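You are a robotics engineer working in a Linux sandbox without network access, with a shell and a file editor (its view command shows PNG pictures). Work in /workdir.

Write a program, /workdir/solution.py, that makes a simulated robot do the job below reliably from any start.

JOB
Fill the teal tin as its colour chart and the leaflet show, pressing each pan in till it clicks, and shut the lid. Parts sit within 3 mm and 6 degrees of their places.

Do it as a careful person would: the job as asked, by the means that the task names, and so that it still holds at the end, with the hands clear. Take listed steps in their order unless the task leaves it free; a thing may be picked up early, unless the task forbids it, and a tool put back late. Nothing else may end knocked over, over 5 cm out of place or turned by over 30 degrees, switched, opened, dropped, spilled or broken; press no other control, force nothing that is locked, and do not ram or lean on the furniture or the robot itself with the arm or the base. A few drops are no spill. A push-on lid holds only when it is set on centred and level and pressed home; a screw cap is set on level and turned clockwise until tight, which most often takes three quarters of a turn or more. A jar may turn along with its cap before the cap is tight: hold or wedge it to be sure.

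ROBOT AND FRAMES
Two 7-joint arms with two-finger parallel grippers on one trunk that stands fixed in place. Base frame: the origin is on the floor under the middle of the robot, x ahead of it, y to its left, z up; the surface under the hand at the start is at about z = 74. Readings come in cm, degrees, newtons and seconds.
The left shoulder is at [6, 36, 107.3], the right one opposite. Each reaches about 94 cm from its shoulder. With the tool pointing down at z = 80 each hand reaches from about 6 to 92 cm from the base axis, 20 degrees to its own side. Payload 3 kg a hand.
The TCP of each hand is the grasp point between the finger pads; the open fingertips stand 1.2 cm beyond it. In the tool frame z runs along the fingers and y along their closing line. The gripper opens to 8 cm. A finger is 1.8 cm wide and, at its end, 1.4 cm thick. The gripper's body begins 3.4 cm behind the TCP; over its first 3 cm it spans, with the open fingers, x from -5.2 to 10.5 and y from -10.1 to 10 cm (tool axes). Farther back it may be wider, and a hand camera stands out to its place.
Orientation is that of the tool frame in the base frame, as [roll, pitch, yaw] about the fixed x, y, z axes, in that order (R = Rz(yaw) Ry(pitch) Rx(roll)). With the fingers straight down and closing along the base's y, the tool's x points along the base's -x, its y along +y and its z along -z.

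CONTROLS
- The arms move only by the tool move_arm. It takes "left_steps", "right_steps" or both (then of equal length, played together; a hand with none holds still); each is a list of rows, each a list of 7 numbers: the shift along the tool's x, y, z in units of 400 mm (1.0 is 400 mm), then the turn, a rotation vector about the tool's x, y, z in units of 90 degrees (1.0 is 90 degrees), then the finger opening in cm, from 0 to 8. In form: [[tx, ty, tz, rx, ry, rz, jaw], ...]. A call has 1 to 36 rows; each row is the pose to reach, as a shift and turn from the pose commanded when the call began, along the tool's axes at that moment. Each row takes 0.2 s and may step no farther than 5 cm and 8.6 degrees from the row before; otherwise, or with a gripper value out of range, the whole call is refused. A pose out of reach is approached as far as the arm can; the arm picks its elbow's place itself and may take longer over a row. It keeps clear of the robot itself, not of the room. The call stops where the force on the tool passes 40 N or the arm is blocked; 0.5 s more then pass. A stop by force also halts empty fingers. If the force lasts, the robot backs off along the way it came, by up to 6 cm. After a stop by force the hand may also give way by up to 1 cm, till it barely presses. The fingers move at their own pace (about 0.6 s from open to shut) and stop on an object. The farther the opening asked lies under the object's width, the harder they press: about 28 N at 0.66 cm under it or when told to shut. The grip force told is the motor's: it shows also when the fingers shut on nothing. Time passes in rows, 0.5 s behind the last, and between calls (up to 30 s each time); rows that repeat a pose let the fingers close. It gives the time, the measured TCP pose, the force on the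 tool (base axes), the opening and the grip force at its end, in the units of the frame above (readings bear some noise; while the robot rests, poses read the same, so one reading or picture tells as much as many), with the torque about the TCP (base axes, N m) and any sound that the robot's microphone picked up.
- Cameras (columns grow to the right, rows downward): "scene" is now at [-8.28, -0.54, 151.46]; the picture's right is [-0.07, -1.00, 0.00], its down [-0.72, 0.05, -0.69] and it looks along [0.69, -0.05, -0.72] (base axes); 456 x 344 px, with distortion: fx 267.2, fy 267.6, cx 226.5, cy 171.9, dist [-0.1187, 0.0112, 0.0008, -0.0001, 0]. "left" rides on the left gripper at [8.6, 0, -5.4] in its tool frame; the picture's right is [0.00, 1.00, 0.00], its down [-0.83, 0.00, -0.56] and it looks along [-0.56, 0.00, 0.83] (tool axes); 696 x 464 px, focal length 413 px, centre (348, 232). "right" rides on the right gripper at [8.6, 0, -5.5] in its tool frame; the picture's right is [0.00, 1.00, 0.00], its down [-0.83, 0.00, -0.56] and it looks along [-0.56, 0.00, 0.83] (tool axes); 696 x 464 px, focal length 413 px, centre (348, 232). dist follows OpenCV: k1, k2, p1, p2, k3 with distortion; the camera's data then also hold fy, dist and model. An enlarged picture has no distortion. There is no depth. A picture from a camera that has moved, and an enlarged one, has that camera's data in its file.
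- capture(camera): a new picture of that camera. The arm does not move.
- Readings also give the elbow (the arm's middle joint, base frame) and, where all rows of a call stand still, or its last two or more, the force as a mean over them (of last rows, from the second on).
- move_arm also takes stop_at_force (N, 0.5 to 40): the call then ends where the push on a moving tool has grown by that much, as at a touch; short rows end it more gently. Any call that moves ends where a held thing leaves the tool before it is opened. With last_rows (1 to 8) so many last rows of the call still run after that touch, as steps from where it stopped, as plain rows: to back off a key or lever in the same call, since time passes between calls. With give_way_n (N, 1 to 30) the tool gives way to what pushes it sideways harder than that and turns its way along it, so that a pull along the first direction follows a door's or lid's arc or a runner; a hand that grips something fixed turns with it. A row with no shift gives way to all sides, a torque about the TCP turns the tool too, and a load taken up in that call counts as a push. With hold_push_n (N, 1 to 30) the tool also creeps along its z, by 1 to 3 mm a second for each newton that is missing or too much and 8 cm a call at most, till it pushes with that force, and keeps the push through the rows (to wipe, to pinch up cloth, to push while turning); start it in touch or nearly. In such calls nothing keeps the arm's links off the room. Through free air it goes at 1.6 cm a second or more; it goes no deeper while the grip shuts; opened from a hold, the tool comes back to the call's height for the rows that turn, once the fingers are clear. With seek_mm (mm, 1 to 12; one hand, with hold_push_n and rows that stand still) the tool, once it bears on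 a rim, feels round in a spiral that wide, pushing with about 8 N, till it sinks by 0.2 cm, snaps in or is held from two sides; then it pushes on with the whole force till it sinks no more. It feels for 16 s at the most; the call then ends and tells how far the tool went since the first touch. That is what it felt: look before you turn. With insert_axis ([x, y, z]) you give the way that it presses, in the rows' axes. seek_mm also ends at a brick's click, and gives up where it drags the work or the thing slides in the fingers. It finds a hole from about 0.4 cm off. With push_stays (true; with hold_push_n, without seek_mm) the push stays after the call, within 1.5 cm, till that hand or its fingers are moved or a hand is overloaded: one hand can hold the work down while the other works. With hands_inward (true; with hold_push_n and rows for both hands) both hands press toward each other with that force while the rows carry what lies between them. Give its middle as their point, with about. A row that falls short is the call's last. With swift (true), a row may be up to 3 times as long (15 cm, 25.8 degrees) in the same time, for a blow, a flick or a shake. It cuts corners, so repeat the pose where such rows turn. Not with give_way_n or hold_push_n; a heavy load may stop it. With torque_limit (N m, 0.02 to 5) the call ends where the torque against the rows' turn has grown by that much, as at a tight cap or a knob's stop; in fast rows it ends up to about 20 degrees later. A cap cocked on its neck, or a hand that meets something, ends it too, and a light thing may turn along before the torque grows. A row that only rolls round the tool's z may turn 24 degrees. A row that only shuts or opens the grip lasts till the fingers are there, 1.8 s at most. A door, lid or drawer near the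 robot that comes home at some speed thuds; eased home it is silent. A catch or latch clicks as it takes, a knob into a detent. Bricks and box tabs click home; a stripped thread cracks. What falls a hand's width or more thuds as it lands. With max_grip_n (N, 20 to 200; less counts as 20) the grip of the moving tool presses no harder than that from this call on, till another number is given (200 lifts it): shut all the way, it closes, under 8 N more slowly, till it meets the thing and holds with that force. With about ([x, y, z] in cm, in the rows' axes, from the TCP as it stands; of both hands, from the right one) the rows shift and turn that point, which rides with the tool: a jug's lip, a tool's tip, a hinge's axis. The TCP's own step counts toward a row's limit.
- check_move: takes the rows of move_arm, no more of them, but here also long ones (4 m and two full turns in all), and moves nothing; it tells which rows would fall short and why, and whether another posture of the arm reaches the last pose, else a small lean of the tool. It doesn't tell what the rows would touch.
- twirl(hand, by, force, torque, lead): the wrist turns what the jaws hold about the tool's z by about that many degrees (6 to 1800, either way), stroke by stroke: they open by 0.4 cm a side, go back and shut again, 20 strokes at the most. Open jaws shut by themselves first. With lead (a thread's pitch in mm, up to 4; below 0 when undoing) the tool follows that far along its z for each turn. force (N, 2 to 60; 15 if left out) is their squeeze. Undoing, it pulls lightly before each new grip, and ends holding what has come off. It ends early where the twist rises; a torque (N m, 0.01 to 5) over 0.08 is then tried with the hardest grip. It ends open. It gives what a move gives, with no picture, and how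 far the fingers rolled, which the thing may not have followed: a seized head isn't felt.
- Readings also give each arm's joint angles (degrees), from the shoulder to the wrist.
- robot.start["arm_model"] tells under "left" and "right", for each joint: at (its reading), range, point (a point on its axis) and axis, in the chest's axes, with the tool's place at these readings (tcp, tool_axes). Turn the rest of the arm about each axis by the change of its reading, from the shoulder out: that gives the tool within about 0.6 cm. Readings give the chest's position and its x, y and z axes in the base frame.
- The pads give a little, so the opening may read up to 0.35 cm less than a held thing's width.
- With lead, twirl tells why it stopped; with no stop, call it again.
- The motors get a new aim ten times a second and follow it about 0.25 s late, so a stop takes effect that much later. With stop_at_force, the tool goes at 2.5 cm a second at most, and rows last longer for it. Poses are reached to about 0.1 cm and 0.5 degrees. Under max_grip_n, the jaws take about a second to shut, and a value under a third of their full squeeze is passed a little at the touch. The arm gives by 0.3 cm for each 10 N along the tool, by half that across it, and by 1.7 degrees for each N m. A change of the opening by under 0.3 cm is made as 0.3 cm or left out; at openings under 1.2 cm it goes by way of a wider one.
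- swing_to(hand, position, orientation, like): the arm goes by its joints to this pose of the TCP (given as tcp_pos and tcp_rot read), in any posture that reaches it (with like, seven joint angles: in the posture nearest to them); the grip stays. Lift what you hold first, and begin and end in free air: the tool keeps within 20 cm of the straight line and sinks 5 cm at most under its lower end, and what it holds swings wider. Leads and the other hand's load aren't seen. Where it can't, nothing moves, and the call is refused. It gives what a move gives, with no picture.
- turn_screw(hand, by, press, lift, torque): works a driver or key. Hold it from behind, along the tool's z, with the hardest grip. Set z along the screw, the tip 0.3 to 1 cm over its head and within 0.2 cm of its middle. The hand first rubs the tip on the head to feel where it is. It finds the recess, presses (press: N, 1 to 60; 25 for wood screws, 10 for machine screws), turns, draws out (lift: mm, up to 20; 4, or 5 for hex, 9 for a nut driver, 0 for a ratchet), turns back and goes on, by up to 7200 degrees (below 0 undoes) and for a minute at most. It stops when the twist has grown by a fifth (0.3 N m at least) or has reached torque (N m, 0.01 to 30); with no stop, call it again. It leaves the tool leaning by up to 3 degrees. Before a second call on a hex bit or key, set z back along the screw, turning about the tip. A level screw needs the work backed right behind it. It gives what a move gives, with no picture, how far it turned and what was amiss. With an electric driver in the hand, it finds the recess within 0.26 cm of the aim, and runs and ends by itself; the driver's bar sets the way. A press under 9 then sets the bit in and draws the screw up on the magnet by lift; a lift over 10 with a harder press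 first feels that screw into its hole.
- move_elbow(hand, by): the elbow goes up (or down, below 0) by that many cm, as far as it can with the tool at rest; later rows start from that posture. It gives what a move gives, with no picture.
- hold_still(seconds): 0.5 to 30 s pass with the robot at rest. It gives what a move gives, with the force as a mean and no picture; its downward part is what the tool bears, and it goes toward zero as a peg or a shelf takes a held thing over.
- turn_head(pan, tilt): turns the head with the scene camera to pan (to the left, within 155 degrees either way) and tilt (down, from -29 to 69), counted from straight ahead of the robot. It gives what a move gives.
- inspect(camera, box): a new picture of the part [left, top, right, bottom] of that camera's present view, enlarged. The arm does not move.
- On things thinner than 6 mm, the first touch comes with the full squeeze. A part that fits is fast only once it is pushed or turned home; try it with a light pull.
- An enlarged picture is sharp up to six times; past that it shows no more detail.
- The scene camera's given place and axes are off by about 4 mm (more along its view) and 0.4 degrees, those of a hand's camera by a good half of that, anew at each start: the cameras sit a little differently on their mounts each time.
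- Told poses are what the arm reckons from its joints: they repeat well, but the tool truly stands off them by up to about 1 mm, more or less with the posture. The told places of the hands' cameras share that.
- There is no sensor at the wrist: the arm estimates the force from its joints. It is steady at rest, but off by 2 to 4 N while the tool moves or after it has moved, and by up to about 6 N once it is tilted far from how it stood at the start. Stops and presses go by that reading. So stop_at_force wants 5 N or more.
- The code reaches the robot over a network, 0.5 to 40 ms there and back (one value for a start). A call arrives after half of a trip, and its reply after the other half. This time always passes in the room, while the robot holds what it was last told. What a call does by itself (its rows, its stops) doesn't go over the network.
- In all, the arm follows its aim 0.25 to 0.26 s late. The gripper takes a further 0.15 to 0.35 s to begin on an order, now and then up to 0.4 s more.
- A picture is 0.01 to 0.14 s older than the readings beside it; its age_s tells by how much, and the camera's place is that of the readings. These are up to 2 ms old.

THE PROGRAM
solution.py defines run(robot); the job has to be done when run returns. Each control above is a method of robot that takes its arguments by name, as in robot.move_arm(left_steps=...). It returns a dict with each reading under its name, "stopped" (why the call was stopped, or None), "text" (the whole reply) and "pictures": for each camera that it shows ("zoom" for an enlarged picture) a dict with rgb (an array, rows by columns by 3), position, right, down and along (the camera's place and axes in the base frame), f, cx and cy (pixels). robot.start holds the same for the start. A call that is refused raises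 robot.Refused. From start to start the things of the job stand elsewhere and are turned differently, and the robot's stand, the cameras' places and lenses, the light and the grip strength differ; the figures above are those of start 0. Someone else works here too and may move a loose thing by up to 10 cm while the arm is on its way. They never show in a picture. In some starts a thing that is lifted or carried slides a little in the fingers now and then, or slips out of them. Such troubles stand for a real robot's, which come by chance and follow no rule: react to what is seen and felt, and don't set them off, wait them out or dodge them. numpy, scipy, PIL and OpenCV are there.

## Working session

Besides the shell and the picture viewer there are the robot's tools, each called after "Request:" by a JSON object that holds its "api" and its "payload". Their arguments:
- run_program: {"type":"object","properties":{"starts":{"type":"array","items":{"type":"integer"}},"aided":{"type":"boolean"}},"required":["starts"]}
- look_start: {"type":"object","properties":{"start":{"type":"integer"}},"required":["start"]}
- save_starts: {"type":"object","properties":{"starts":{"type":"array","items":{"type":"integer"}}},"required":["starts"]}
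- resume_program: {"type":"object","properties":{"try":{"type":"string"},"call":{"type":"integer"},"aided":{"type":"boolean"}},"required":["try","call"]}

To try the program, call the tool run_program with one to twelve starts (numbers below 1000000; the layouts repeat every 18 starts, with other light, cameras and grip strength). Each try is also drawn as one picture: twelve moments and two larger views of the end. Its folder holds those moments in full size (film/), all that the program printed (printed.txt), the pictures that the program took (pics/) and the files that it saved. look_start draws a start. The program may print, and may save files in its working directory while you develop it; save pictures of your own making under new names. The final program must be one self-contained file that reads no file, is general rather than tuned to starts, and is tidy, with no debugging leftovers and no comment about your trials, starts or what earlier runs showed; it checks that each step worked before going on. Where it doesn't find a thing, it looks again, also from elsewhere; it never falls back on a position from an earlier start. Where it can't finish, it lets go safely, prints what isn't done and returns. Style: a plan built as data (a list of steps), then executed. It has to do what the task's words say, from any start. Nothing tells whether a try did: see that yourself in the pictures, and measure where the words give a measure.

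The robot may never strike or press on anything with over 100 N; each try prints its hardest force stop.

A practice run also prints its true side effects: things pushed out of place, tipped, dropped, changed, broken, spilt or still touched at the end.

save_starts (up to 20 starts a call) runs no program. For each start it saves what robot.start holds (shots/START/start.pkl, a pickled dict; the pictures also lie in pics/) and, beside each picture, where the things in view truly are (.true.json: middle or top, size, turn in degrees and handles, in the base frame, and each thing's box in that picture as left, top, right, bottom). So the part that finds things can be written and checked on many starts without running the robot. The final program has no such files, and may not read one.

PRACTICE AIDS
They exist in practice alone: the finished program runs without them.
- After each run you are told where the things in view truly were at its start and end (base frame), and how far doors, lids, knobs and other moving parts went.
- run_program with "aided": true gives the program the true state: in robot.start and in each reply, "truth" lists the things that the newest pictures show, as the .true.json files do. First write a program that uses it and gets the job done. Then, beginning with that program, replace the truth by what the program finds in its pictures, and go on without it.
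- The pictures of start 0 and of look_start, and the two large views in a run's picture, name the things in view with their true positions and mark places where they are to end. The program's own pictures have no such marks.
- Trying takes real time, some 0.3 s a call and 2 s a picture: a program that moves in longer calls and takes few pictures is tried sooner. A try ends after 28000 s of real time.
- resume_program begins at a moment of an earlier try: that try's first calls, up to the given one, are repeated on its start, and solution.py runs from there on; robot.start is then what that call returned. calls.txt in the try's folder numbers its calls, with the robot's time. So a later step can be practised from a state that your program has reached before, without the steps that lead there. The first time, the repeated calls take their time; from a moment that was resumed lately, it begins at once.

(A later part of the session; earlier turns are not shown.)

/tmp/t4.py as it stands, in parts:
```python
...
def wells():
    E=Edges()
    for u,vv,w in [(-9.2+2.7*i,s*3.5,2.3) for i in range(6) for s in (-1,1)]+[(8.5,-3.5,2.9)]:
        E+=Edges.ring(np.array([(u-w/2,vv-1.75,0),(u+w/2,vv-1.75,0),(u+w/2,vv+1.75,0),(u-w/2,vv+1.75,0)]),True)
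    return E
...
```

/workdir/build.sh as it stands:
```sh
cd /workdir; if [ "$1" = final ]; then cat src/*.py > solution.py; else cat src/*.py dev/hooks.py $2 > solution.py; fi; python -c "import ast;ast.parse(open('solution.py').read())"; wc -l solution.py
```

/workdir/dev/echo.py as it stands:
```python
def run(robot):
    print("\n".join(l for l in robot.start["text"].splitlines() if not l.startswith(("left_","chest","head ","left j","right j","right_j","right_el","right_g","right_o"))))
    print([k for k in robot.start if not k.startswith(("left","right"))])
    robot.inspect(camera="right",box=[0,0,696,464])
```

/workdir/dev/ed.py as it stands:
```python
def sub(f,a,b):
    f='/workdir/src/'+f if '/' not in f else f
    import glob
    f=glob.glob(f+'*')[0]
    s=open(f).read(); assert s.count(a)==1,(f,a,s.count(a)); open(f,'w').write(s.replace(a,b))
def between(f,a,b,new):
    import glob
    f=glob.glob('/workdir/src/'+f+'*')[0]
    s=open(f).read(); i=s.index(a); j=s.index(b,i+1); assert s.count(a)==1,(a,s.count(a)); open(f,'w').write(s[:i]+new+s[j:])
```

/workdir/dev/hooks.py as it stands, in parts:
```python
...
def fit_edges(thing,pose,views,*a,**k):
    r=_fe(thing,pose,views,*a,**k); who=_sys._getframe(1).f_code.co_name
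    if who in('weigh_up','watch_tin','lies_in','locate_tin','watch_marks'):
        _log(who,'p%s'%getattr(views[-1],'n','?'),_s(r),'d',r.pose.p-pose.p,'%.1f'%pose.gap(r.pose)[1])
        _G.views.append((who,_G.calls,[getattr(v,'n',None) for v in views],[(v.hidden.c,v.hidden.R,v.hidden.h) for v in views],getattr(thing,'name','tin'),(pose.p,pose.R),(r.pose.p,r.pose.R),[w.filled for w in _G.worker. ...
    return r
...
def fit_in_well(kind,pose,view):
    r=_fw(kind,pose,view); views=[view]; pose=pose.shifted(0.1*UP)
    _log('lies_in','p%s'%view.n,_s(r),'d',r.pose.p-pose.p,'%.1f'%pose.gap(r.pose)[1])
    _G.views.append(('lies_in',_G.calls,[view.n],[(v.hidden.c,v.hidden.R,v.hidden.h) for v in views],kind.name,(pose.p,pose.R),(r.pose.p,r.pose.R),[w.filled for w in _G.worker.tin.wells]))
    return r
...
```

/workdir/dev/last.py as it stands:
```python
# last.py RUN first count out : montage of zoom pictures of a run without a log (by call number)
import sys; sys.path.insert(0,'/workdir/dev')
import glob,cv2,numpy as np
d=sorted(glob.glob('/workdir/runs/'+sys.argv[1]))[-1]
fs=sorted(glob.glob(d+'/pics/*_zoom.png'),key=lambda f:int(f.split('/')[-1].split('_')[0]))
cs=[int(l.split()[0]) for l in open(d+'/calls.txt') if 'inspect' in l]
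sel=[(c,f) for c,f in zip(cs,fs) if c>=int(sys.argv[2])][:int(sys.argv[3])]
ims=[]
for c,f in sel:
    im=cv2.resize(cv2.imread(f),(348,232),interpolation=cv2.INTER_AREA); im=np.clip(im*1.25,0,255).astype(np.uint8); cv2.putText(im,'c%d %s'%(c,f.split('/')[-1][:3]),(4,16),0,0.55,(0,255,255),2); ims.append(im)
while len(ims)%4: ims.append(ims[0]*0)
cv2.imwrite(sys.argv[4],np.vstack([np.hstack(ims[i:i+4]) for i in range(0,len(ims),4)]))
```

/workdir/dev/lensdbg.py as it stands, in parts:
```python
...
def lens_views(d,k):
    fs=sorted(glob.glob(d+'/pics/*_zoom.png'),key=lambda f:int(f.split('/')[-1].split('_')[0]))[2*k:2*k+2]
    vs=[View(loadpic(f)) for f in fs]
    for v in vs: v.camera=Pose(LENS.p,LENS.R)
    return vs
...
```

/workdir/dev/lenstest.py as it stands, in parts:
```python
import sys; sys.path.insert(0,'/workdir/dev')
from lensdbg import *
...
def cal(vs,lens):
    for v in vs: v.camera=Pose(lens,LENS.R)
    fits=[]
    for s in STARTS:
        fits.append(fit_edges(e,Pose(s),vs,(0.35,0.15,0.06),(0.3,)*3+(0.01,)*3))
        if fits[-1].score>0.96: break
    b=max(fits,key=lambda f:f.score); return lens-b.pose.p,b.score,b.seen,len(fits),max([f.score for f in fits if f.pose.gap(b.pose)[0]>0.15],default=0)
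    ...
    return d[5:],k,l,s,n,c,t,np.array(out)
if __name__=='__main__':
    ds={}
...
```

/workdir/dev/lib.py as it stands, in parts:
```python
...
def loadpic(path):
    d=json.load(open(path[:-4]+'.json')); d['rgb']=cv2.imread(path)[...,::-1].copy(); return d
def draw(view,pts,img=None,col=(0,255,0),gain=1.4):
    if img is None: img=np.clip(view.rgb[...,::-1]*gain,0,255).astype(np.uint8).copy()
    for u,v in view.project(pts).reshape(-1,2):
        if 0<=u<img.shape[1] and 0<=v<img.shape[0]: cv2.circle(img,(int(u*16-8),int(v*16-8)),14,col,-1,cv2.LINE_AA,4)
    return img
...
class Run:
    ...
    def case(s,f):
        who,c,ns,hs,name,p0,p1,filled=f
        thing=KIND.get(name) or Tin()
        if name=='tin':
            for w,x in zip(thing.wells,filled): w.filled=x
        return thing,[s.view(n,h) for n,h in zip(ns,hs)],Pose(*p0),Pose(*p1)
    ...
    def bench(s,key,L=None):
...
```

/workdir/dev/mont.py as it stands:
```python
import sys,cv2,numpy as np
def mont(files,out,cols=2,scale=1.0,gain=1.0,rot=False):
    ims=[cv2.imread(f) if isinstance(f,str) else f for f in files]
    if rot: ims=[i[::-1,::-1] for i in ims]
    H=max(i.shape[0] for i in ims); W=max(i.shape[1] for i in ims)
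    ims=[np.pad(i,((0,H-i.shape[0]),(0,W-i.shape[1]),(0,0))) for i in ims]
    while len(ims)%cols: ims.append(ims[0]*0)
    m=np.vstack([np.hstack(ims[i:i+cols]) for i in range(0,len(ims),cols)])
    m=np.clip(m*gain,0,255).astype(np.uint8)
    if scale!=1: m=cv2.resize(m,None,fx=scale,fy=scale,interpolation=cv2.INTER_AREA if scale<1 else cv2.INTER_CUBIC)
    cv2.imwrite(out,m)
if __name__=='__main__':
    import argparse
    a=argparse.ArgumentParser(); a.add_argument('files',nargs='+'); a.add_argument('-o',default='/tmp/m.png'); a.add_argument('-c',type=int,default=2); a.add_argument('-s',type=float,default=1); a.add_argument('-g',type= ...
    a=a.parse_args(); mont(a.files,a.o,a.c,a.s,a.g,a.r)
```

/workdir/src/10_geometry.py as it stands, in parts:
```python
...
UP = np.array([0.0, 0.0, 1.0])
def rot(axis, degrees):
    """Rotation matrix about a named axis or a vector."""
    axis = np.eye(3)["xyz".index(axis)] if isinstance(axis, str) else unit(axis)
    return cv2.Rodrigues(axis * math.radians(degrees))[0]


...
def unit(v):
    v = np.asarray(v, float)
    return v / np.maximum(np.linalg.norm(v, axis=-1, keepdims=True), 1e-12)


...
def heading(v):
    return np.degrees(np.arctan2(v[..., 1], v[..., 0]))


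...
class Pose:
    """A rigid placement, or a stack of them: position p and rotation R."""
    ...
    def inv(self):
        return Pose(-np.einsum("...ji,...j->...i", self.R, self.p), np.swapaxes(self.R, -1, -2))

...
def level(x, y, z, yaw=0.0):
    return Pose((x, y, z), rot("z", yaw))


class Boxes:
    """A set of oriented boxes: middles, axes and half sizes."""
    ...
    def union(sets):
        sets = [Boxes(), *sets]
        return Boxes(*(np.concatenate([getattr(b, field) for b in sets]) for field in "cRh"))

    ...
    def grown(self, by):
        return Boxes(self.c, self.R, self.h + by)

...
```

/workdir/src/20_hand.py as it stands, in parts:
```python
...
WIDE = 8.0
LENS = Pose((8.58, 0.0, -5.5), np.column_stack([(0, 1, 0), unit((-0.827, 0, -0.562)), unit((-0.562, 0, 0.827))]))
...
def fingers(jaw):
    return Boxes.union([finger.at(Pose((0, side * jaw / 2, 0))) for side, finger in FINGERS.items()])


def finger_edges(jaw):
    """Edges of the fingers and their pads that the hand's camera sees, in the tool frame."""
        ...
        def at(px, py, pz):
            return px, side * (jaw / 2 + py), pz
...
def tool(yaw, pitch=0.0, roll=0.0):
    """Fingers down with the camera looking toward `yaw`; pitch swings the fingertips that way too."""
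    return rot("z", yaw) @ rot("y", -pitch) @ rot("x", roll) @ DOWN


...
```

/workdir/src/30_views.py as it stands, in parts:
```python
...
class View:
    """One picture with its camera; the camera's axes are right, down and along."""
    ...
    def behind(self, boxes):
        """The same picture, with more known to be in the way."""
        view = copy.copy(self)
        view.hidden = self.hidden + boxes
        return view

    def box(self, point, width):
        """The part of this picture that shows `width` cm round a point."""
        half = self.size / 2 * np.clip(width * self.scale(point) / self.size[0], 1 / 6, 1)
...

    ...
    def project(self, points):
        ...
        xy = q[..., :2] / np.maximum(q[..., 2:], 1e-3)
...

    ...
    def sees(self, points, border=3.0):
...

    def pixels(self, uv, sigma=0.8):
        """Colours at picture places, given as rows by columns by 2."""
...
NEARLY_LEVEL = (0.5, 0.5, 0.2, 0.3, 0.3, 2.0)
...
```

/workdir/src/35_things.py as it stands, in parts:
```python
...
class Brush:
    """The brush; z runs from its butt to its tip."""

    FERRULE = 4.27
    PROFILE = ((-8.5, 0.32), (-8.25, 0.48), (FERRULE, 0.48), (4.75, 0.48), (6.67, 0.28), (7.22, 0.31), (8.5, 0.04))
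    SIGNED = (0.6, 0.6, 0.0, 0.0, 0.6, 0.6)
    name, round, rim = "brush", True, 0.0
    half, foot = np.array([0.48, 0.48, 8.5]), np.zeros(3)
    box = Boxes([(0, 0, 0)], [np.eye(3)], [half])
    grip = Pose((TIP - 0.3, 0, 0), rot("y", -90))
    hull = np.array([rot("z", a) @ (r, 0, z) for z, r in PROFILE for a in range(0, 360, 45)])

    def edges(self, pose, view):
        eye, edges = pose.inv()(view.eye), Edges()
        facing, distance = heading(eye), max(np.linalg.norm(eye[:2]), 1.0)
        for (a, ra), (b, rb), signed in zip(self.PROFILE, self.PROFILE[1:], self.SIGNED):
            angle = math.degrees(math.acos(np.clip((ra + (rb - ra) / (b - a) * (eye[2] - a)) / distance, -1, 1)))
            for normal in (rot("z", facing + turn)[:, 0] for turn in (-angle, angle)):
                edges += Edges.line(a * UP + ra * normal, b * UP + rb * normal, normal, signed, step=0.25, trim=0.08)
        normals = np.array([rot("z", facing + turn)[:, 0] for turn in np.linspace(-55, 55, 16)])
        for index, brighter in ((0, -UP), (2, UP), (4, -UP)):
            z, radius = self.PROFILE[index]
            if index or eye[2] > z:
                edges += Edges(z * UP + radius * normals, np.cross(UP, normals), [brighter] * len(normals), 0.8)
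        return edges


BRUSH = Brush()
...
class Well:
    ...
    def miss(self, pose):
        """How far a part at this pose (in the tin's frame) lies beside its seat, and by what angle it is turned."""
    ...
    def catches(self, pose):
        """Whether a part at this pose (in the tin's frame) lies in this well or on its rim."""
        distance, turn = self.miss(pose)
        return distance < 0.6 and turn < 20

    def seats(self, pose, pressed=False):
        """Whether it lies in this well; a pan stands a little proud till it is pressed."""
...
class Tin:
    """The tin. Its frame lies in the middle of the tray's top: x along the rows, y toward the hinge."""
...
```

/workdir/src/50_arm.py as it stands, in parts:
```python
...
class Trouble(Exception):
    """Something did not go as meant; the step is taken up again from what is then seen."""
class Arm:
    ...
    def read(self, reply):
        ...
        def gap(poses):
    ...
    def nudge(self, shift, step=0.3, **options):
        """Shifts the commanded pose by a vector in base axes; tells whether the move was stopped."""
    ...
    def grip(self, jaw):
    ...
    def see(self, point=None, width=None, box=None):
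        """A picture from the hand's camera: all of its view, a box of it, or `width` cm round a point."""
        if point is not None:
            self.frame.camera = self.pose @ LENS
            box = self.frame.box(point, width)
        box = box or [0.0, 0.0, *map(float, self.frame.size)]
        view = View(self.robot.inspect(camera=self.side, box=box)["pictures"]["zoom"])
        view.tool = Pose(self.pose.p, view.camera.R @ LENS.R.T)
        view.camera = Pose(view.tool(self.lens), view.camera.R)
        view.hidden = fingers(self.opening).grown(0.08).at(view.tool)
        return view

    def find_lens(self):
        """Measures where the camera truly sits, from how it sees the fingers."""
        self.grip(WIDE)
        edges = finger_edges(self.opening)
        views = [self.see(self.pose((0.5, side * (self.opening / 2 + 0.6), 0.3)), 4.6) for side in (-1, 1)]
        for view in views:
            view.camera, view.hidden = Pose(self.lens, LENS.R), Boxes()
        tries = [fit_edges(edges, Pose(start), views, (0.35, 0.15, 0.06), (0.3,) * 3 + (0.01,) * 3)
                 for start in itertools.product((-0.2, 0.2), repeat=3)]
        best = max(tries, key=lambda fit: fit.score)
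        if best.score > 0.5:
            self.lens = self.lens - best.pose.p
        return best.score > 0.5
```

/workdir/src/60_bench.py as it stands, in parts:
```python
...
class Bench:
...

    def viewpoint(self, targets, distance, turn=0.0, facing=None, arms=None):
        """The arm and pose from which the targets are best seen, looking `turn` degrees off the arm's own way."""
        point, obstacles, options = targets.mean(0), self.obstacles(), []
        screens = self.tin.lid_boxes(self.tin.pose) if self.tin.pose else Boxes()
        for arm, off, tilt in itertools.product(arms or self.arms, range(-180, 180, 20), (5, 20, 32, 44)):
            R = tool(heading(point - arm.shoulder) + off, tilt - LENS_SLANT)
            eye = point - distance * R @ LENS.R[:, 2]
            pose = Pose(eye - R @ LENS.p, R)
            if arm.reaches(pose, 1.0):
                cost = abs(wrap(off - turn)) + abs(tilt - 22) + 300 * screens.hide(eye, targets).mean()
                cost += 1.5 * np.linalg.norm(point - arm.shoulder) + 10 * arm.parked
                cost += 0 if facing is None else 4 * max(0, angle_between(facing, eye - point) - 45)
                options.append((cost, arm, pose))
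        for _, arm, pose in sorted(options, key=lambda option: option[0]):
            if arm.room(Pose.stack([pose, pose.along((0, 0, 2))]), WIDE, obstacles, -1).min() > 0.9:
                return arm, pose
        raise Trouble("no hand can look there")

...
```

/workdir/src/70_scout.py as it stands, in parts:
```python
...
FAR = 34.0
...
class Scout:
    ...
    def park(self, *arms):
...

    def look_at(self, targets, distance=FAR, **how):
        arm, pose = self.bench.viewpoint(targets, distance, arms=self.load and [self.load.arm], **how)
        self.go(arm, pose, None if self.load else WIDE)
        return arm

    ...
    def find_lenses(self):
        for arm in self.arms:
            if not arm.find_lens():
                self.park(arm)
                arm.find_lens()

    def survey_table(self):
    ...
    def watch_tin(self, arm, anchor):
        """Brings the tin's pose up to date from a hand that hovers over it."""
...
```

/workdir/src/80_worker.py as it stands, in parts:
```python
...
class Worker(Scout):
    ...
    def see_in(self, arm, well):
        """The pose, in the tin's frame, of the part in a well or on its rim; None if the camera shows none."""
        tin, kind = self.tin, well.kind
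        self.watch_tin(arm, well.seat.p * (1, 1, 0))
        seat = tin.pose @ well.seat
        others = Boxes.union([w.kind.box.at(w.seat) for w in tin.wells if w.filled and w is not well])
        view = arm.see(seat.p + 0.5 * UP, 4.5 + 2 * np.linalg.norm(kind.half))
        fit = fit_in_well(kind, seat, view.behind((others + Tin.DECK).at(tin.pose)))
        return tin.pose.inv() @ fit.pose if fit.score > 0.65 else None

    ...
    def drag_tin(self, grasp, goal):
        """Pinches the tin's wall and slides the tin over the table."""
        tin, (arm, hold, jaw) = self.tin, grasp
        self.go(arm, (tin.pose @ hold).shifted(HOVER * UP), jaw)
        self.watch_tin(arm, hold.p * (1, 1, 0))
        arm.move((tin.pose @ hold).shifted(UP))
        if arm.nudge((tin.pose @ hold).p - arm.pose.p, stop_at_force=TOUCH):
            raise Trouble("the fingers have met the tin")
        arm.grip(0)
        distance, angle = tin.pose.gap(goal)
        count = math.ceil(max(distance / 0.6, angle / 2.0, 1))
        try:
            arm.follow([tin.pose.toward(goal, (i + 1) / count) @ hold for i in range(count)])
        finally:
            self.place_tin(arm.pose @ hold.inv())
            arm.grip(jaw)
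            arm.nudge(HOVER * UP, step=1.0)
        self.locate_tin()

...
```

```bash
cd /workdir; python - <<'E'
exec(open('dev/ed.py').read())
s=open('src/50_arm.py').read(); i=s.index('    def find_lens(self):')
s=s[:i]+'''    def find_lens(self):
        """Measures where the camera truly sits, from how it sees the fingers; tells how well they fit."""
        self.grip(WIDE)
        edges, fits = finger_edges(self.opening), []
        views = [self.see(self.pose((0.5, side * (self.opening / 2 + 0.6), 0.3)), 4.6) for side in (-1, 1)]
        for view in views:
            view.camera, view.hidden = LENS, Boxes()
        for start in sorted(itertools.product((0, -0.4, 0.4, -0.8, 0.8), repeat=3), key=np.linalg.norm):
            fits.append(fit_edges(edges, Pose(start), views, (0.35, 0.15, 0.06), (0.3,) * 3 + (0.01,) * 3))
            if fits[-1].score > 0.96:
                break
        best = max(fits, key=lambda fit: fit.score)
        self.lens = LENS.p - best.pose.p
        return best.score


'''
open('src/50_arm.py','w').write(s.rstrip('\n')+'\n')
sub('50','self.frame.camera = self.pose @ LENS','self.frame.camera = self.pose @ Pose(self.lens, LENS.R)')
sub('70','''            if not arm.find_lens():
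                self.park(arm)
                arm.find_lens()
''','''            if arm.find_lens() < 0.9:
                self.park(arm)
                if arm.find_lens() < 0.7:
                    raise Trouble(f"the {arm.side} camera does not show its fingers")
''')
E
tail -c 120 src_bak5/50_arm.py | cat -A | tail -4; head -3 src/60_bench.py | cat -A | cut -c1-60; python dev/last.py '027_start81' 428 28 /tmp/c9_f.png
```

```text
            self.lens = self.lens - best.pose.p$
        return best.score > 0.5$
$
$
# ----------------------------------------------------------
$
HOVER = 3.5$
```

View /tmp/c9_f.png

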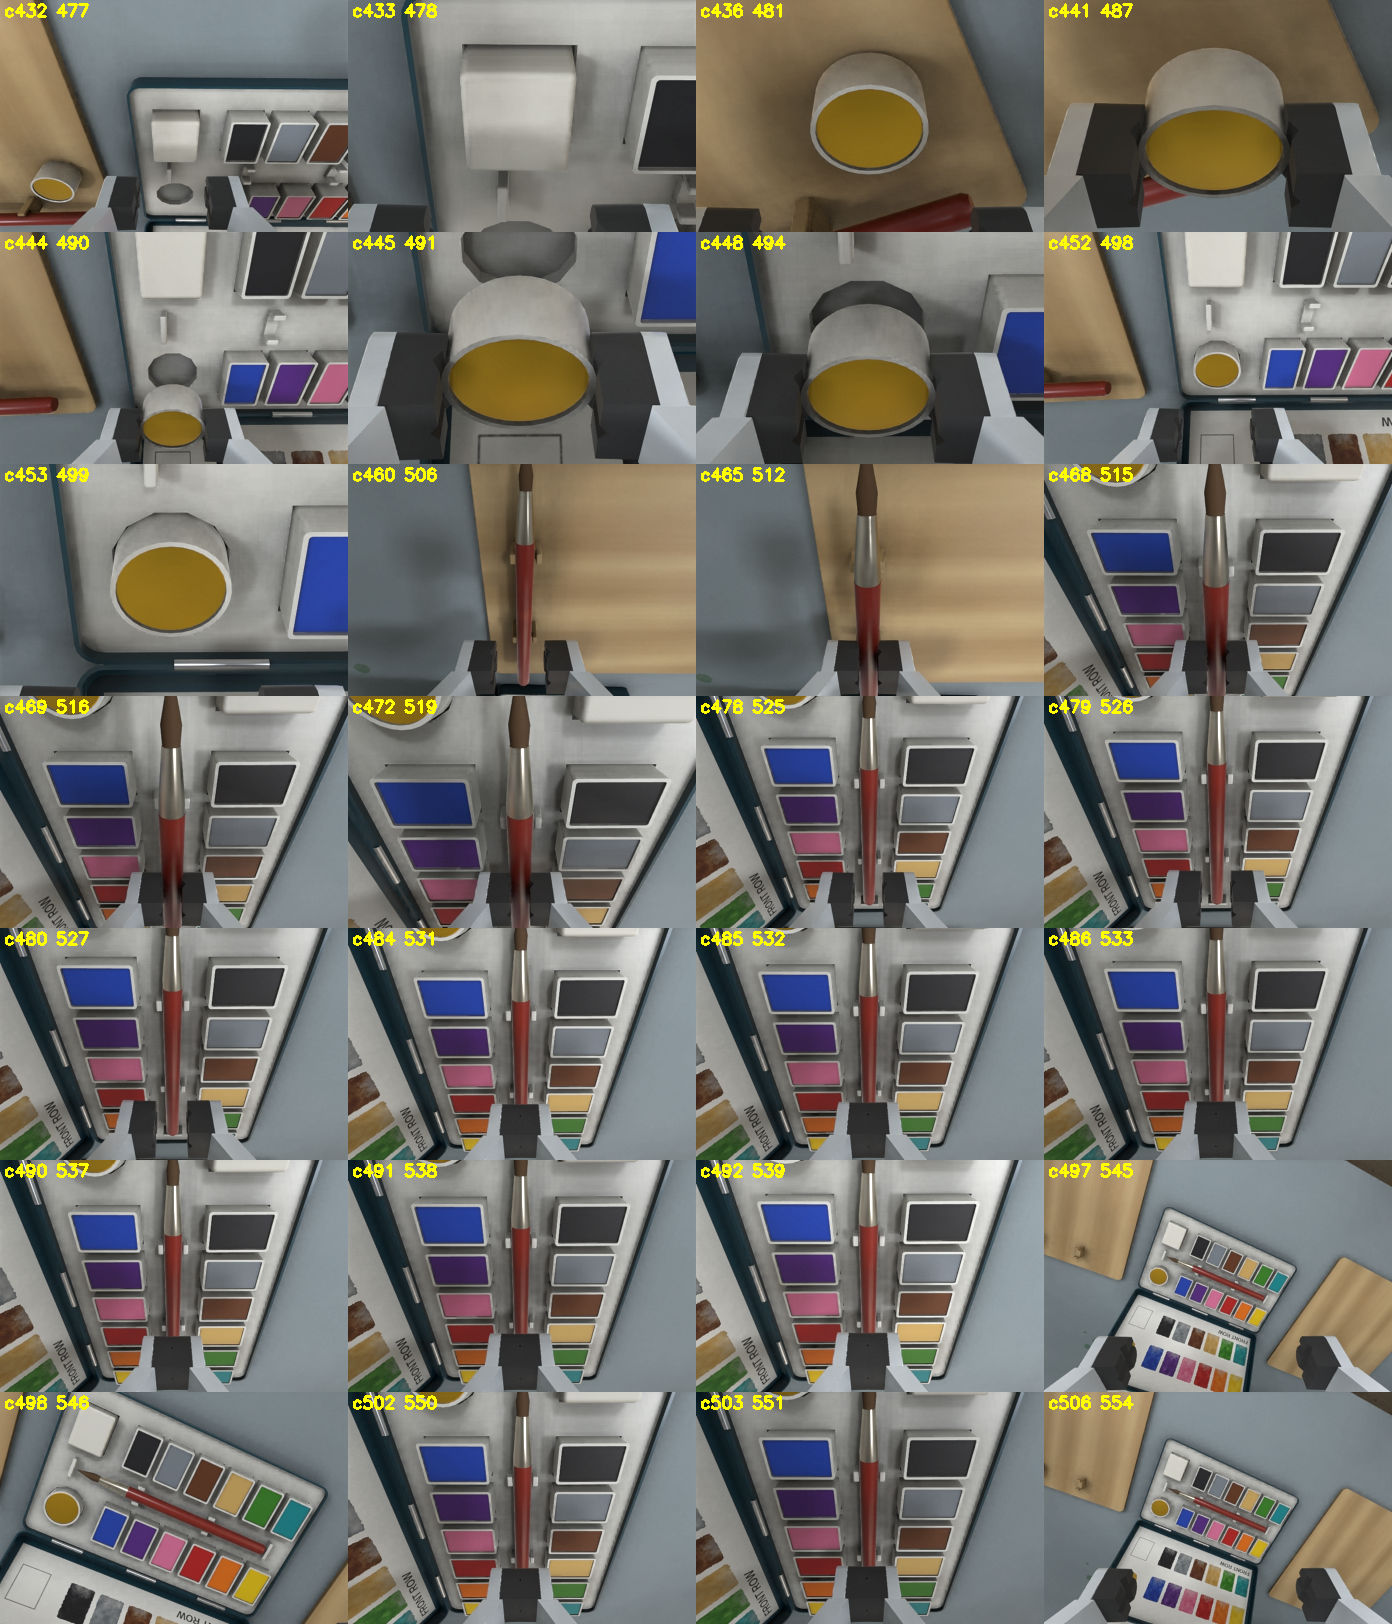

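```bash
cd /workdir; printf '\n\n' >> src/50_arm.py; cat > dev/brushdbg.py <<'E'
import sys; sys.path.insert(0,'/workdir/dev')
from lenstest import *
def calview(f,lens,op):
    v=View(loadpic(f)); R=v.camera.R@LENS.R.T
    told=np.array(v.camera.p); v.tool=Pose(told-R@TOLD,R); v.camera=Pose(v.tool(lens),v.camera.R); v.hidden=fingers(op).grown(0.08).at(v.tool); return v
TOLD=np.array([8.58,0,-5.5])
if __name__=='__main__':
  d='runs/027_start81'; lens=cal(lens_views(d,1),LENS.p)[0]; print(lens); ims=[]
  for a,b,op in ((525,526,1.5),(531,532,0),(537,538,0),(550,551,0)):
    t=Tin()
    for w in t.wells[:-1]: w.filled=True
    f=fit_edges(t,level(62.7,-10.3,74.8,-90),[calview(d+'/pics/%d_zoom.png'%a,lens,op).behind(BRUSH.box.at(level(62.7,-10.3,74.8,-90)@t.cradle.seat).grown(.1))],(0.5,0.25,0.1,0.05),NEARLY_LEVEL)
    t.pose=Pose(f.pose.p,rot('z',f.pose.yaw)); v=calview(d+'/pics/%d_zoom.png'%b,lens,op)
    others=Boxes.union([w.kind.box.at(w.seat) for w in t.wells if w.filled]); v=v.behind((others+Tin.DECK).at(t.pose))
    g=fit_in_well(BRUSH,t.pose@t.cradle.seat,v); P=t.pose.inv()@g.pose
    print(t.pose.p,round(f.score,2),'brush',P.p,t.cradle.miss(P),round(g.score,2),g.seen,g.spread[:3])
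    E=BRUSH.edges(g.pose,v).at(g.pose).points; ims.append(draw(v,E[v.sees(E)],gain=1.2))
  cv2.imwrite('/tmp/c9_g.png',np.hstack(ims[:2]))
E
python dev/brushdbg.py; for f in runs/0[23]*/log.txt; do awk '/STEP set in the brush/{p=1} p&&/lies_in/{print; exit}' $f | sed -E 's/.*s([01]\.[0-9]+) n([0-9]+)\) d (.*)/\1 \2 \3/'; done | tr '\n' ';' | sed 's/  */ /g'
```

```text
[ 8.461  0.061 -5.293]
[ 62.882 -10.242  74.85 ] 0.99 brush [-0.272 -0.017  0.44 ] (np.float64(0.27230350116538266), np.float64(1.6186402896128038)) 0.83 178 [0.004 0.022 0.038]
[ 62.907 -10.222  74.854] 0.99 brush [ 0.061 -0.013  0.518] (np.float64(0.06250328581750181), np.float64(4.988435429466898)) 0.94 124 [0.006 0.05  0.076]
[ 62.893 -10.198  74.852] 0.98 brush [ 0.061 -0.015  0.559] (np.float64(0.06245401214751623), np.float64(4.5450384283863)) 0.93 123 [0.007 0.05  0.078]
[ 62.881 -10.252  74.856] 0.99 brush [ 0.023 -0.019  0.606] (np.float64(0.030150648570554585), np.float64(3.2852769174015313)) 0.91 122 [0.007 0.046 0.082]
0.89 174 [-0.04 0.06 -0.04] 0.4;0.93 176 [-0.01 0.11 -0.04] 0.3;0.92 174 [ 0.01 0.16 -0.02] 0.2;0.81 174 [-0.01 0.07 -0.02] 0.4;0.94 178 [-0.01 0.05 -0.01] 0.2;0.82 178 [-0.02 0.12 -0.05] 0.3;0.90 178 [ 0.04 0.11 -0.04] 0.4;0.86 178 [-0.01 0.11 -0. ] 0.4;0.85 174 [-0.02 0.09 0.02] 0.2;0.85 178 [-0.02 0.01 -0.04] 0.2;0.87 174 [ 0.03 0.03 -0.01] 0.6;0.93 176 [ 0.07 0.13 -0.06] 0.6;0.92 175 [-0.03 0.11 -0.04] 0.4;0.87 174 [-0.01 0.06 0.01] 0.1;0.90 118 [-0. -0.11 -0.23] 1.5;0.89 176 [ 0.02 -0. -0.03] 0.5;0.90 150 [-0.09 0.41 -0.43] 1.6;0.92 176 [ 0.04 0.11 -0.02] 0.2;0.90 182 [ 0.16 0.03 -0.01] 0.4;0.94 174 [ 0.17 0.05 -0.04] 0.2;0.90 180 [0.04 0.02 0.07] 1.9;0.90 176 [ 0.02 0.13 -0. ] 0.2;
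```

```bash
cd /workdir; cat > dev/brush2.py <<'E'
import sys; sys.path.insert(0,'/workdir/dev')
from lib import *
out=[]
for d in sorted(glob.glob('runs/0[123]*/dbg.pkl'))[-45:]:
    try: r=Run(d.split('/')[1]); c=r.g['states']['find the filled tin']['calls']
    except Exception: continue
    f=[f for f in r.fits if f[0]=='locate_tin' and f[1]>c]
    if not f: continue
    t,vs,p0,p1=r.case(f[0]); t.pose=Pose(p1.p,rot('z',p1.yaw))
    others=Boxes.union([w.kind.box.at(w.seat) for w in t.wells[:-1]]); v=r.view(f[0][2][-1]).behind((others+Tin.DECK).at(t.pose))
    g=fit_in_well(BRUSH,t.pose@t.cradle.seat,v); P=t.pose.inv()@g.pose
    out.append([*(P.p-t.cradle.seat.p),t.cradle.miss(P)[1],g.score,g.seen,heading(t.pose.inv()(v.eye))])
print(np.round(out,2))
E
python dev/brush2.py 2>&1 | tail -40
```

```text
[[  -0.06   -0.01   -0.08    1.22    0.95  186.    101.06]
 [  -0.08    0.05   -0.04    0.3     0.97  170.   -146.07]
 [  -0.26    0.15    0.43    0.02    0.94  186.    119.59]
 [  -0.03   -0.1     0.29    1.24    0.93  186.    -58.44]
 [  -0.14   -0.06    0.2     0.46    0.96  186.    -65.03]
 [  -0.1    -0.11    0.29    0.91    0.95  186.    -72.37]
 [  -0.13   -0.07    0.24    0.81    0.94  186.    -65.54]
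 [  -0.18   -0.07    0.18    0.26    0.96  186.    -54.  ]
 [  -0.11   -0.06    0.31    0.07    0.95  186.    -66.12]
 [  -0.09   -0.1     0.25    0.71    0.95  186.    -63.56]
 [  -0.15   -0.05    0.25    0.37    0.96  186.    -70.09]
 [  -0.12   -0.04    0.18    0.85    0.95  186.    -53.49]
 [  -0.14   -0.08    0.25    0.53    0.93  186.    -67.67]
 [  -0.14   -0.1     0.28    0.24    0.94  186.    -64.93]
 [  -0.03   -0.01    0.12    0.8     0.94  186.    -60.5 ]
 [  -0.04   -0.03    0.11    0.21    0.95  186.    -62.91]
 [  -0.14   -0.01    0.18    0.18    0.96  186.    -58.17]
 [  -0.14   -0.06    0.23    0.52    0.96  186.    -72.11]
 [  -0.11   -0.1     0.26    0.5     0.93  186.    -65.71]
 [  -0.26   -0.44   -0.25    1.22    0.65  186.    113.79]
 [  -0.02   -0.06    0.28    1.89    0.93  186.    -60.03]
 [  -0.2    -0.06    0.2     0.31    0.97  186.    -70.79]
 [  -0.14   -0.03    0.18    0.49    0.95  186.    -53.85]
 [  -0.15    0.01    0.17    0.84    0.92  186.     26.18]
 [  -0.16   -0.05    0.06    0.2     0.96  186.     28.5 ]
 [   0.02   -0.06   -0.03    1.27    0.96  186.    103.5 ]
 [  -0.16   -0.06    0.21    0.31    0.95  186.    -66.55]]
```

```bash
cd /workdir; cat > dev/brush3.py <<'E'
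import sys; sys.path.insert(0,'/workdir/dev')
from lib import *
out=[]; strips=[]
for d in sorted(glob.glob('runs/0[123]*/dbg.pkl'))[-45:]:
    try: r=Run(d.split('/')[1]); c=r.g['states']['find the filled tin']['calls']
    except Exception: continue
    f=[f for f in r.fits if f[0]=='locate_tin' and f[1]>c]
    if not f: continue
    t,vs,p0,p1=r.case(f[0]); v=vs[-1]; eye=p1.inv()(v.eye); X=np.arange(-9.3,9.3,0.01); res=[]
    if abs(abs(heading(eye))-90)>35: continue
    n=unit(eye*(0,1,1)-(0,0,0.7))
    for x0,rad in ((-8.5,0.0),(4.27,0.48),(6.67,0.28),(8.4,0.0)):
        xs=np.arange(x0-0.35,x0+0.35,0.01); P=p1(np.array([[(x,0,0.7)+rad*n+dy*np.cross(n,(1,0,0)) for x in xs] for dy in (-0.05,0,0.05)]))
        c=v.pixels(v.project(P)).mean(0); g=np.linalg.norm(c[6:]-c[:-6],axis=1); res.append(xs[3:-3][g.argmax()])
    out.append(res)
    P=p1(np.array([[(x,0,0.7)+dy*np.cross(n,(1,0,0)) for x in X[::1]] for dy in np.arange(-0.6,0.6,0.01)])); strips.append(v.pixels(v.project(P))[...,::-1])
out=np.array(out); print(np.median(out,0),np.median(out-out[:,:1],0),np.std(out-out[:,:1],0))
cv2.imwrite('/tmp/c9_h.png',cv2.resize(np.clip(np.vstack(strips[:4])*1.3,0,255),None,fx=0.75,fy=0.75))
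E
python dev/brush3.py 2>&1 | tail
```

```text
[ WARN:0@90.245] global loadsave.cpp:1063 imwrite_ Unsupported depth image for selected encoder is fallbacked to CV_8U.
[-8.82  4.15  6.58  8.48] [ 0.   12.94 15.37 17.27] [0.    0.145 0.151 0.188]
```

View /tmp/c9_h.png

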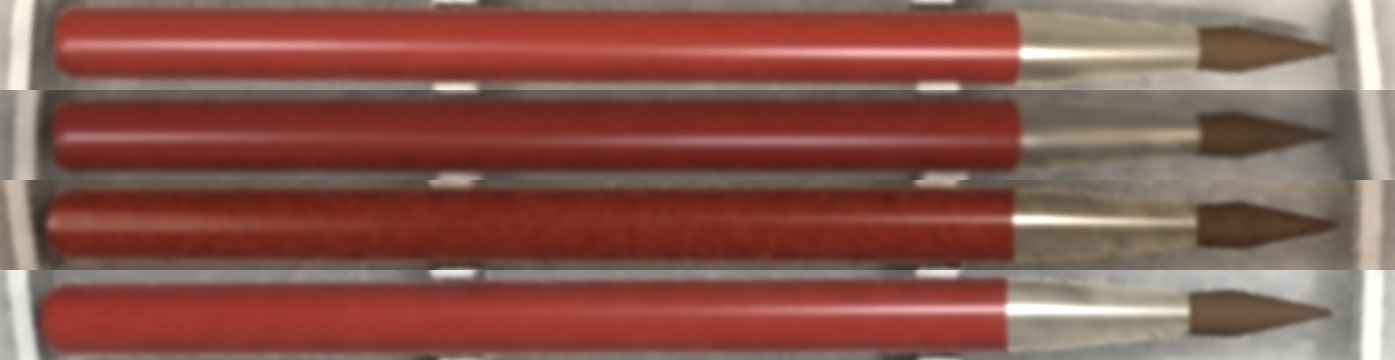

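```bash
cd /workdir; python - <<'E'
exec(open('dev/ed.py').read())
sub('35','''    FERRULE = 4.27
    PROFILE = ((-8.5, 0.32), (-8.25, 0.48), (FERRULE, 0.48), (4.75, 0.48), (6.67, 0.28), (7.22, 0.31), (8.5, 0.04))''',
'''    FERRULE = 4.32
    PROFILE = ((-8.55, 0.32), (-8.28, 0.48), (FERRULE, 0.48), (4.8, 0.48), (6.72, 0.28), (7.27, 0.31), (8.55, 0.04))''')
sub('35','''        distance, turn = self.miss(pose)
        proud = 0.15 if pressed else 0.36 if self.kind.rim else 0.22
        return distance < 0.27 and turn < 4.5 and pose.p[2] - self.seat.p[2] < proud
''','''        (distance, turn), proud = self.miss(pose), pose.p[2] - self.seat.p[2]
        if self.kind is BRUSH:
            return distance < 0.33 and turn < 2.5 and proud < 0.35
        return distance < 0.27 and turn < 4.5 and proud < (0.15 if pressed else 0.36 if self.kind.rim else 0.22)
''')
sub('70','''    def look_at(self, targets, distance=FAR, **how):
        arm, pose = self.bench.viewpoint(targets, distance, arms=self.load and [self.load.arm], **how)
''','''    def look_at(self, targets, distance=FAR, arms=None, **how):
        arm, pose = self.bench.viewpoint(targets, distance, [self.load.arm] if self.load else arms or self.arms, **how)
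''')
sub('60','def viewpoint(self, targets, distance, turn=0.0, facing=None, arms=None):','def viewpoint(self, targets, distance, arms, turn=0.0, facing=None):')
sub('60','itertools.product(arms or self.arms, range(-180, 180, 20)','itertools.product(arms, range(-180, 180, 20)')
sub('80','''        tin, kind = self.tin, well.kind
        self.watch_tin(arm, well.seat.p * (1, 1, 0))
''','''        tin, kind = self.tin, well.kind
        if kind is BRUSH:
            self.look_at((tin.pose @ well.seat)(kind.hull), 24, [arm], facing=-tin.pose.R[:, 1])
        self.watch_tin(arm, well.seat.p * (1, 1, 0))
''')
E
grep -n "viewpoint" dev/*.py src/*.py | cut -c1-140; python dev/brush2.py 2>&1 | awk '{printf "%s %s %s %s %s | ", $2,$3,$4,$5,$6} NR%4==0{print ""}'; echo; python dev/last.py '027_start85' 60 8 /tmp/c9_i.png; sed -n '55,100p' runs/027_start85/calls.txt | tr '\n' ';'
```

```text
src/60_bench.py:158:    def viewpoint(self, targets, distance, arms, turn=0.0, facing=None):
src/70_scout.py:67:        arm, pose = self.bench.viewpoint(targets, distance, [self.load.arm] if self.load else arms or self.arms, **how)
-0.1 -0.03 -0.14 1.53 0.95 | -0.03 0.09 -0.12 0.29 0.97 | -0.24 0.07 0.19 0.51 0.94 | -0.08 -0.07 0.2 0.33 0.93 | 
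-0.18 -0.03 0.1 0.59 0.96 | -0.14 -0.06 0.17 0.26 0.95 | -0.18 -0.03 0.14 0.21 0.94 | -0.22 -0.05 0.1 1.13 0.96 | 
-0.15 -0.03 0.21 0.84 0.96 | -0.13 -0.07 0.16 0.29 0.95 | -0.19 -0.01 0.15 1.03 0.96 | -0.17 -0.02 0.11 0.81 0.95 | 
-0.18 -0.04 0.14 0.81 0.94 | -0.18 -0.07 0.18 0.99 0.94 | -0.08 -0.04 0.21 0.23 0.94 | -0.08 -0.01 0.09 0.98 0.95 | 
-0.19 0.01 0.1 0.78 0.96 | -0.19 -0.02 0.12 0.71 0.96 | -0.15 -0.06 0.16 0.51 0.94 | -0.27 -0.47 -0.32 0.75 0.64 | 
-0.07 -0.03 0.18 1.05 0.94 | -0.24 -0.02 0.09 1.22 0.97 | -0.18 -0.01 0.11 0.64 0.95 | -0.19 0. 0.14 1.32 0.93 | 
-0.2 -0.05 0.03 0.82 0.96 | 0.01 -0.13 -0.23 2.06 0.96 | -0.21 -0.02 0.11 0.88 0.96 | 
55 44.4 s move_arm;56 46.5 s swing_to;57 50.8 s move_arm;58 50.8 s inspect;59 51.4 s inspect;60 54.6 s move_arm;61 56.6 s swing_to;62 60.6 s move_arm;63 61.9 s move_arm;64 62.0 s inspect;65 63.0 s move_arm;66 64.3 s move_arm;67 65.9 s move_arm;68 69.4 s move_arm;69 71.4 s swing_to;70 75.0 s move_arm;71 75.0 s inspect;72 75.5 s inspect;73 78.8 s move_arm;74 80.7 s swing_to;75 84.7 s move_arm;76 86.0 s move_arm;77 86.1 s inspect;78 87.2 s move_arm;79 88.9 s move_arm;80 90.4 s move_arm;81 92.8 s move_arm;82 94.3 s move_arm;83 96.1 s move_arm;84 99.0 s move_arm;85 99.9 s move_elbow;86 99.9 s inspect;87 100.4 s inspect;88 104.5 s move_arm;89 105.6 s move_elbow;90 106.9 s move_arm;91 108.0 s move_elbow;92 108.0 s inspect;93 109.7 s move_arm;94 113.6 s move_arm;95 115.4 s move_arm;96 115.4 s inspect;97 115.5 s inspect;98 116.1 s inspect;99 116.2 s inspect;100 116.6 s inspect;
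```

View /tmp/c9_i.png

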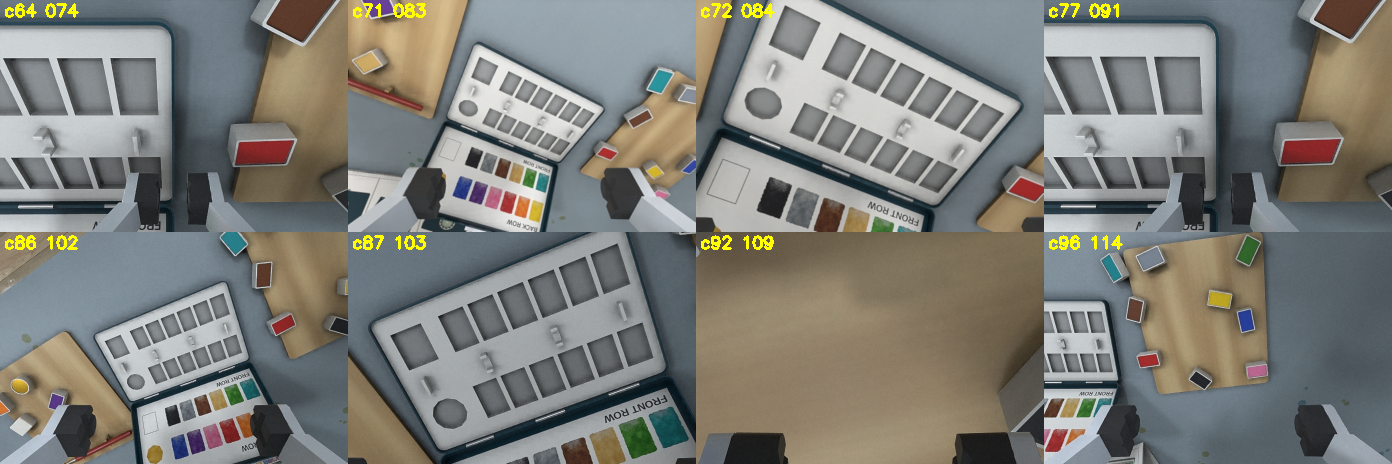

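```bash
cd /workdir; cp dev/echo.py solution.py; grep -h -A7 "^ *[0-9]* c[0-9]* *bring_tin_near" runs/02[3-6]*/log.txt >/dev/null; for f in runs/0[12]*/log.txt; do awk '/STEP bring the tin/{p=1} /STEP set in the back row, pan 1/{exit} p&&/watch_tin/{w=1} w&&/ \. /{n++; if(n==2){print; exit}}' $f | sed -E 's/.*\[ *([-0-9.]+) +([-0-9.]+) +([0-9.]+) *\] \[[^]]*\] F (\[[^]]*\]).*e \[[^]]*\]/\3 \4/' | cut -c1-40; done | tr '\n' ';' | sed 's/  */ /g'
```

```text
 41 c51 . r 5 [75.29 -9.35 76.11] [-; 34 c51 . r 5 [ 65.38 -28.14 76.1 ];76.08 [-2. 1. 1.];76.08 [-0. -0. -0.];76.1 [ 2. -0. 0.];76.05 [-0. -0. -1.];76.18 [-0. 0. 0.];76.14 [-1. 1. -0.];76.01 [0. 0. 1.];76.1 [0. 1. 1.];76.1 [ 2. 1. -2.];76.18 [ 0. -0. 0.];76.04 [ 2. -1. 2.];76.21 [-0. 0. -0.];76.13 [ 1. 0. -0.];76.15 [1. 0. 2.];76.11 [ 0. 1. -2.];76.05 [2. 0. 0.];76.09 [ 0. -0. 4.];76.09 [ 0. -0. 0.];76.15 [ 1. -1. -1.];
```

Request:
{"api": "resume_program", "payload": {"try": "027_start85", "call": 66}}

```text
start 85: the program ran to its end; ended at 64 s after 1 calls; force stops 0; side effects: studio tin is still touched; picture: runs/037_start85/film.png
truly, at the start (base frame, cm): teal tin middle [75.0, -2.0, 74.8], turned -92.0 degrees; white eraser middle [69.4, -33.6, 75.4], turned 14.0 degrees; travel brush middle [80.6, -25.5, 76.2], turned -90.0 degrees; large green pan middle [61.9, 32.1, 75.4], turned -123.0 degrees; large red pan middle [75.6, 14.5, 75.4], turned -179.0 degrees; large grey pan middle [60.9, 18.7, 75.4], turned -166.0 degrees; large blue pan middle [71.4, 30.8, 75.4], turned -84.0 degrees; large yellow pan middle [75.5, 25.7, 75.4], turned -19.0 degrees; large brown pan middle [67.4, 14.6, 75.4], turned -115.0 degrees; large pink pan middle [80.2, 31.8, 75.4], turned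 0.0 degrees; large black pan middle [80.4, 22.2, 75.4], turned -46.0 degrees; large teal pan middle [61.3, 13.2, 75.1], turned -75.0 degrees; large purple pan middle [68.6, -24.5, 75.4], turned -144.0 degrees; large beige pan middle [76.5, -25.2, 75.4], turned -132.0 degrees; large orange pan middle [64.1, -33.6, 75.4], turned -93.0 degrees; round gold pan middle [63.1, -27.6, 75.4], turned -74.0 degrees
truly, at the end (base frame, cm): teal tin middle [75.1, -2.1, 74.8], turned -92.0 degrees; white eraser middle [69.4, -33.6, 75.4], turned 14.0 degrees; travel brush middle [80.6, -25.5, 76.2], turned -90.0 degrees; large green pan middle [61.9, 32.1, 75.4], turned -123.0 degrees; large red pan middle [75.6, 14.5, 75.4], turned -179.0 degrees; large grey pan middle [60.9, 18.7, 75.4], turned -166.0 degrees; large blue pan middle [71.4, 30.8, 75.4], turned -84.0 degrees; large yellow pan middle [75.5, 25.7, 75.4], turned -19.0 degrees; large brown pan middle [67.4, 14.6, 75.4], turned -115.0 degrees; large pink pan middle [80.2, 31.8, 75.4], turned 0.0 degrees; large black pan middle [80.4, 22.2, 75.4], turned -46.0 degrees; large teal pan middle [61.3, 13.2, 75.1], turned -75.0 degrees; large purple pan middle [68.6, -24.5, 75.4], turned -144.0 degrees; large beige pan middle [76.5, -25.2, 75.4], turned -132.0 degrees; large orange pan middle [64.1, -33.6, 75.4], turned -93.0 degrees; round gold pan middle [63.1, -27.6, 75.4], turned -74.0 degrees
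clock: 64.3
right_tcp_pos: [37.96, -39.97, 107.33]
right_tcp_rot: [179.9, 0.1, 179.9]
right_contact_force: [-0.6, -0.4, -0.9]
right_torque: [0.05, -0.07, 0.0]
stopped in row 4 (left hand): the force on the tool changed by as much as was asked; the commanded pose now lies on the row's line, as far along as the tool got
['stopped', 'text', 'clock', 'chest position', 'chest axes', 'head pan, tilt', 'stopped in row 4 (left hand)', 'pictures', 'arm_model']
```

```bash
cd /workdir; python - <<'E'
exec(open('dev/ed.py').read())
sub('80','''            raise Trouble("the fingers have met the tin")
''','''            if arm.pose.gap(tin.pose @ hold)[0] > 0.2:
                raise Trouble("the fingers have met the tin's wall")
            arm.nudge(0.1 * UP)
            hold = tin.pose.inv() @ arm.pose
''')
E
sh build.sh dev
```

```text
2436 solution.py
```

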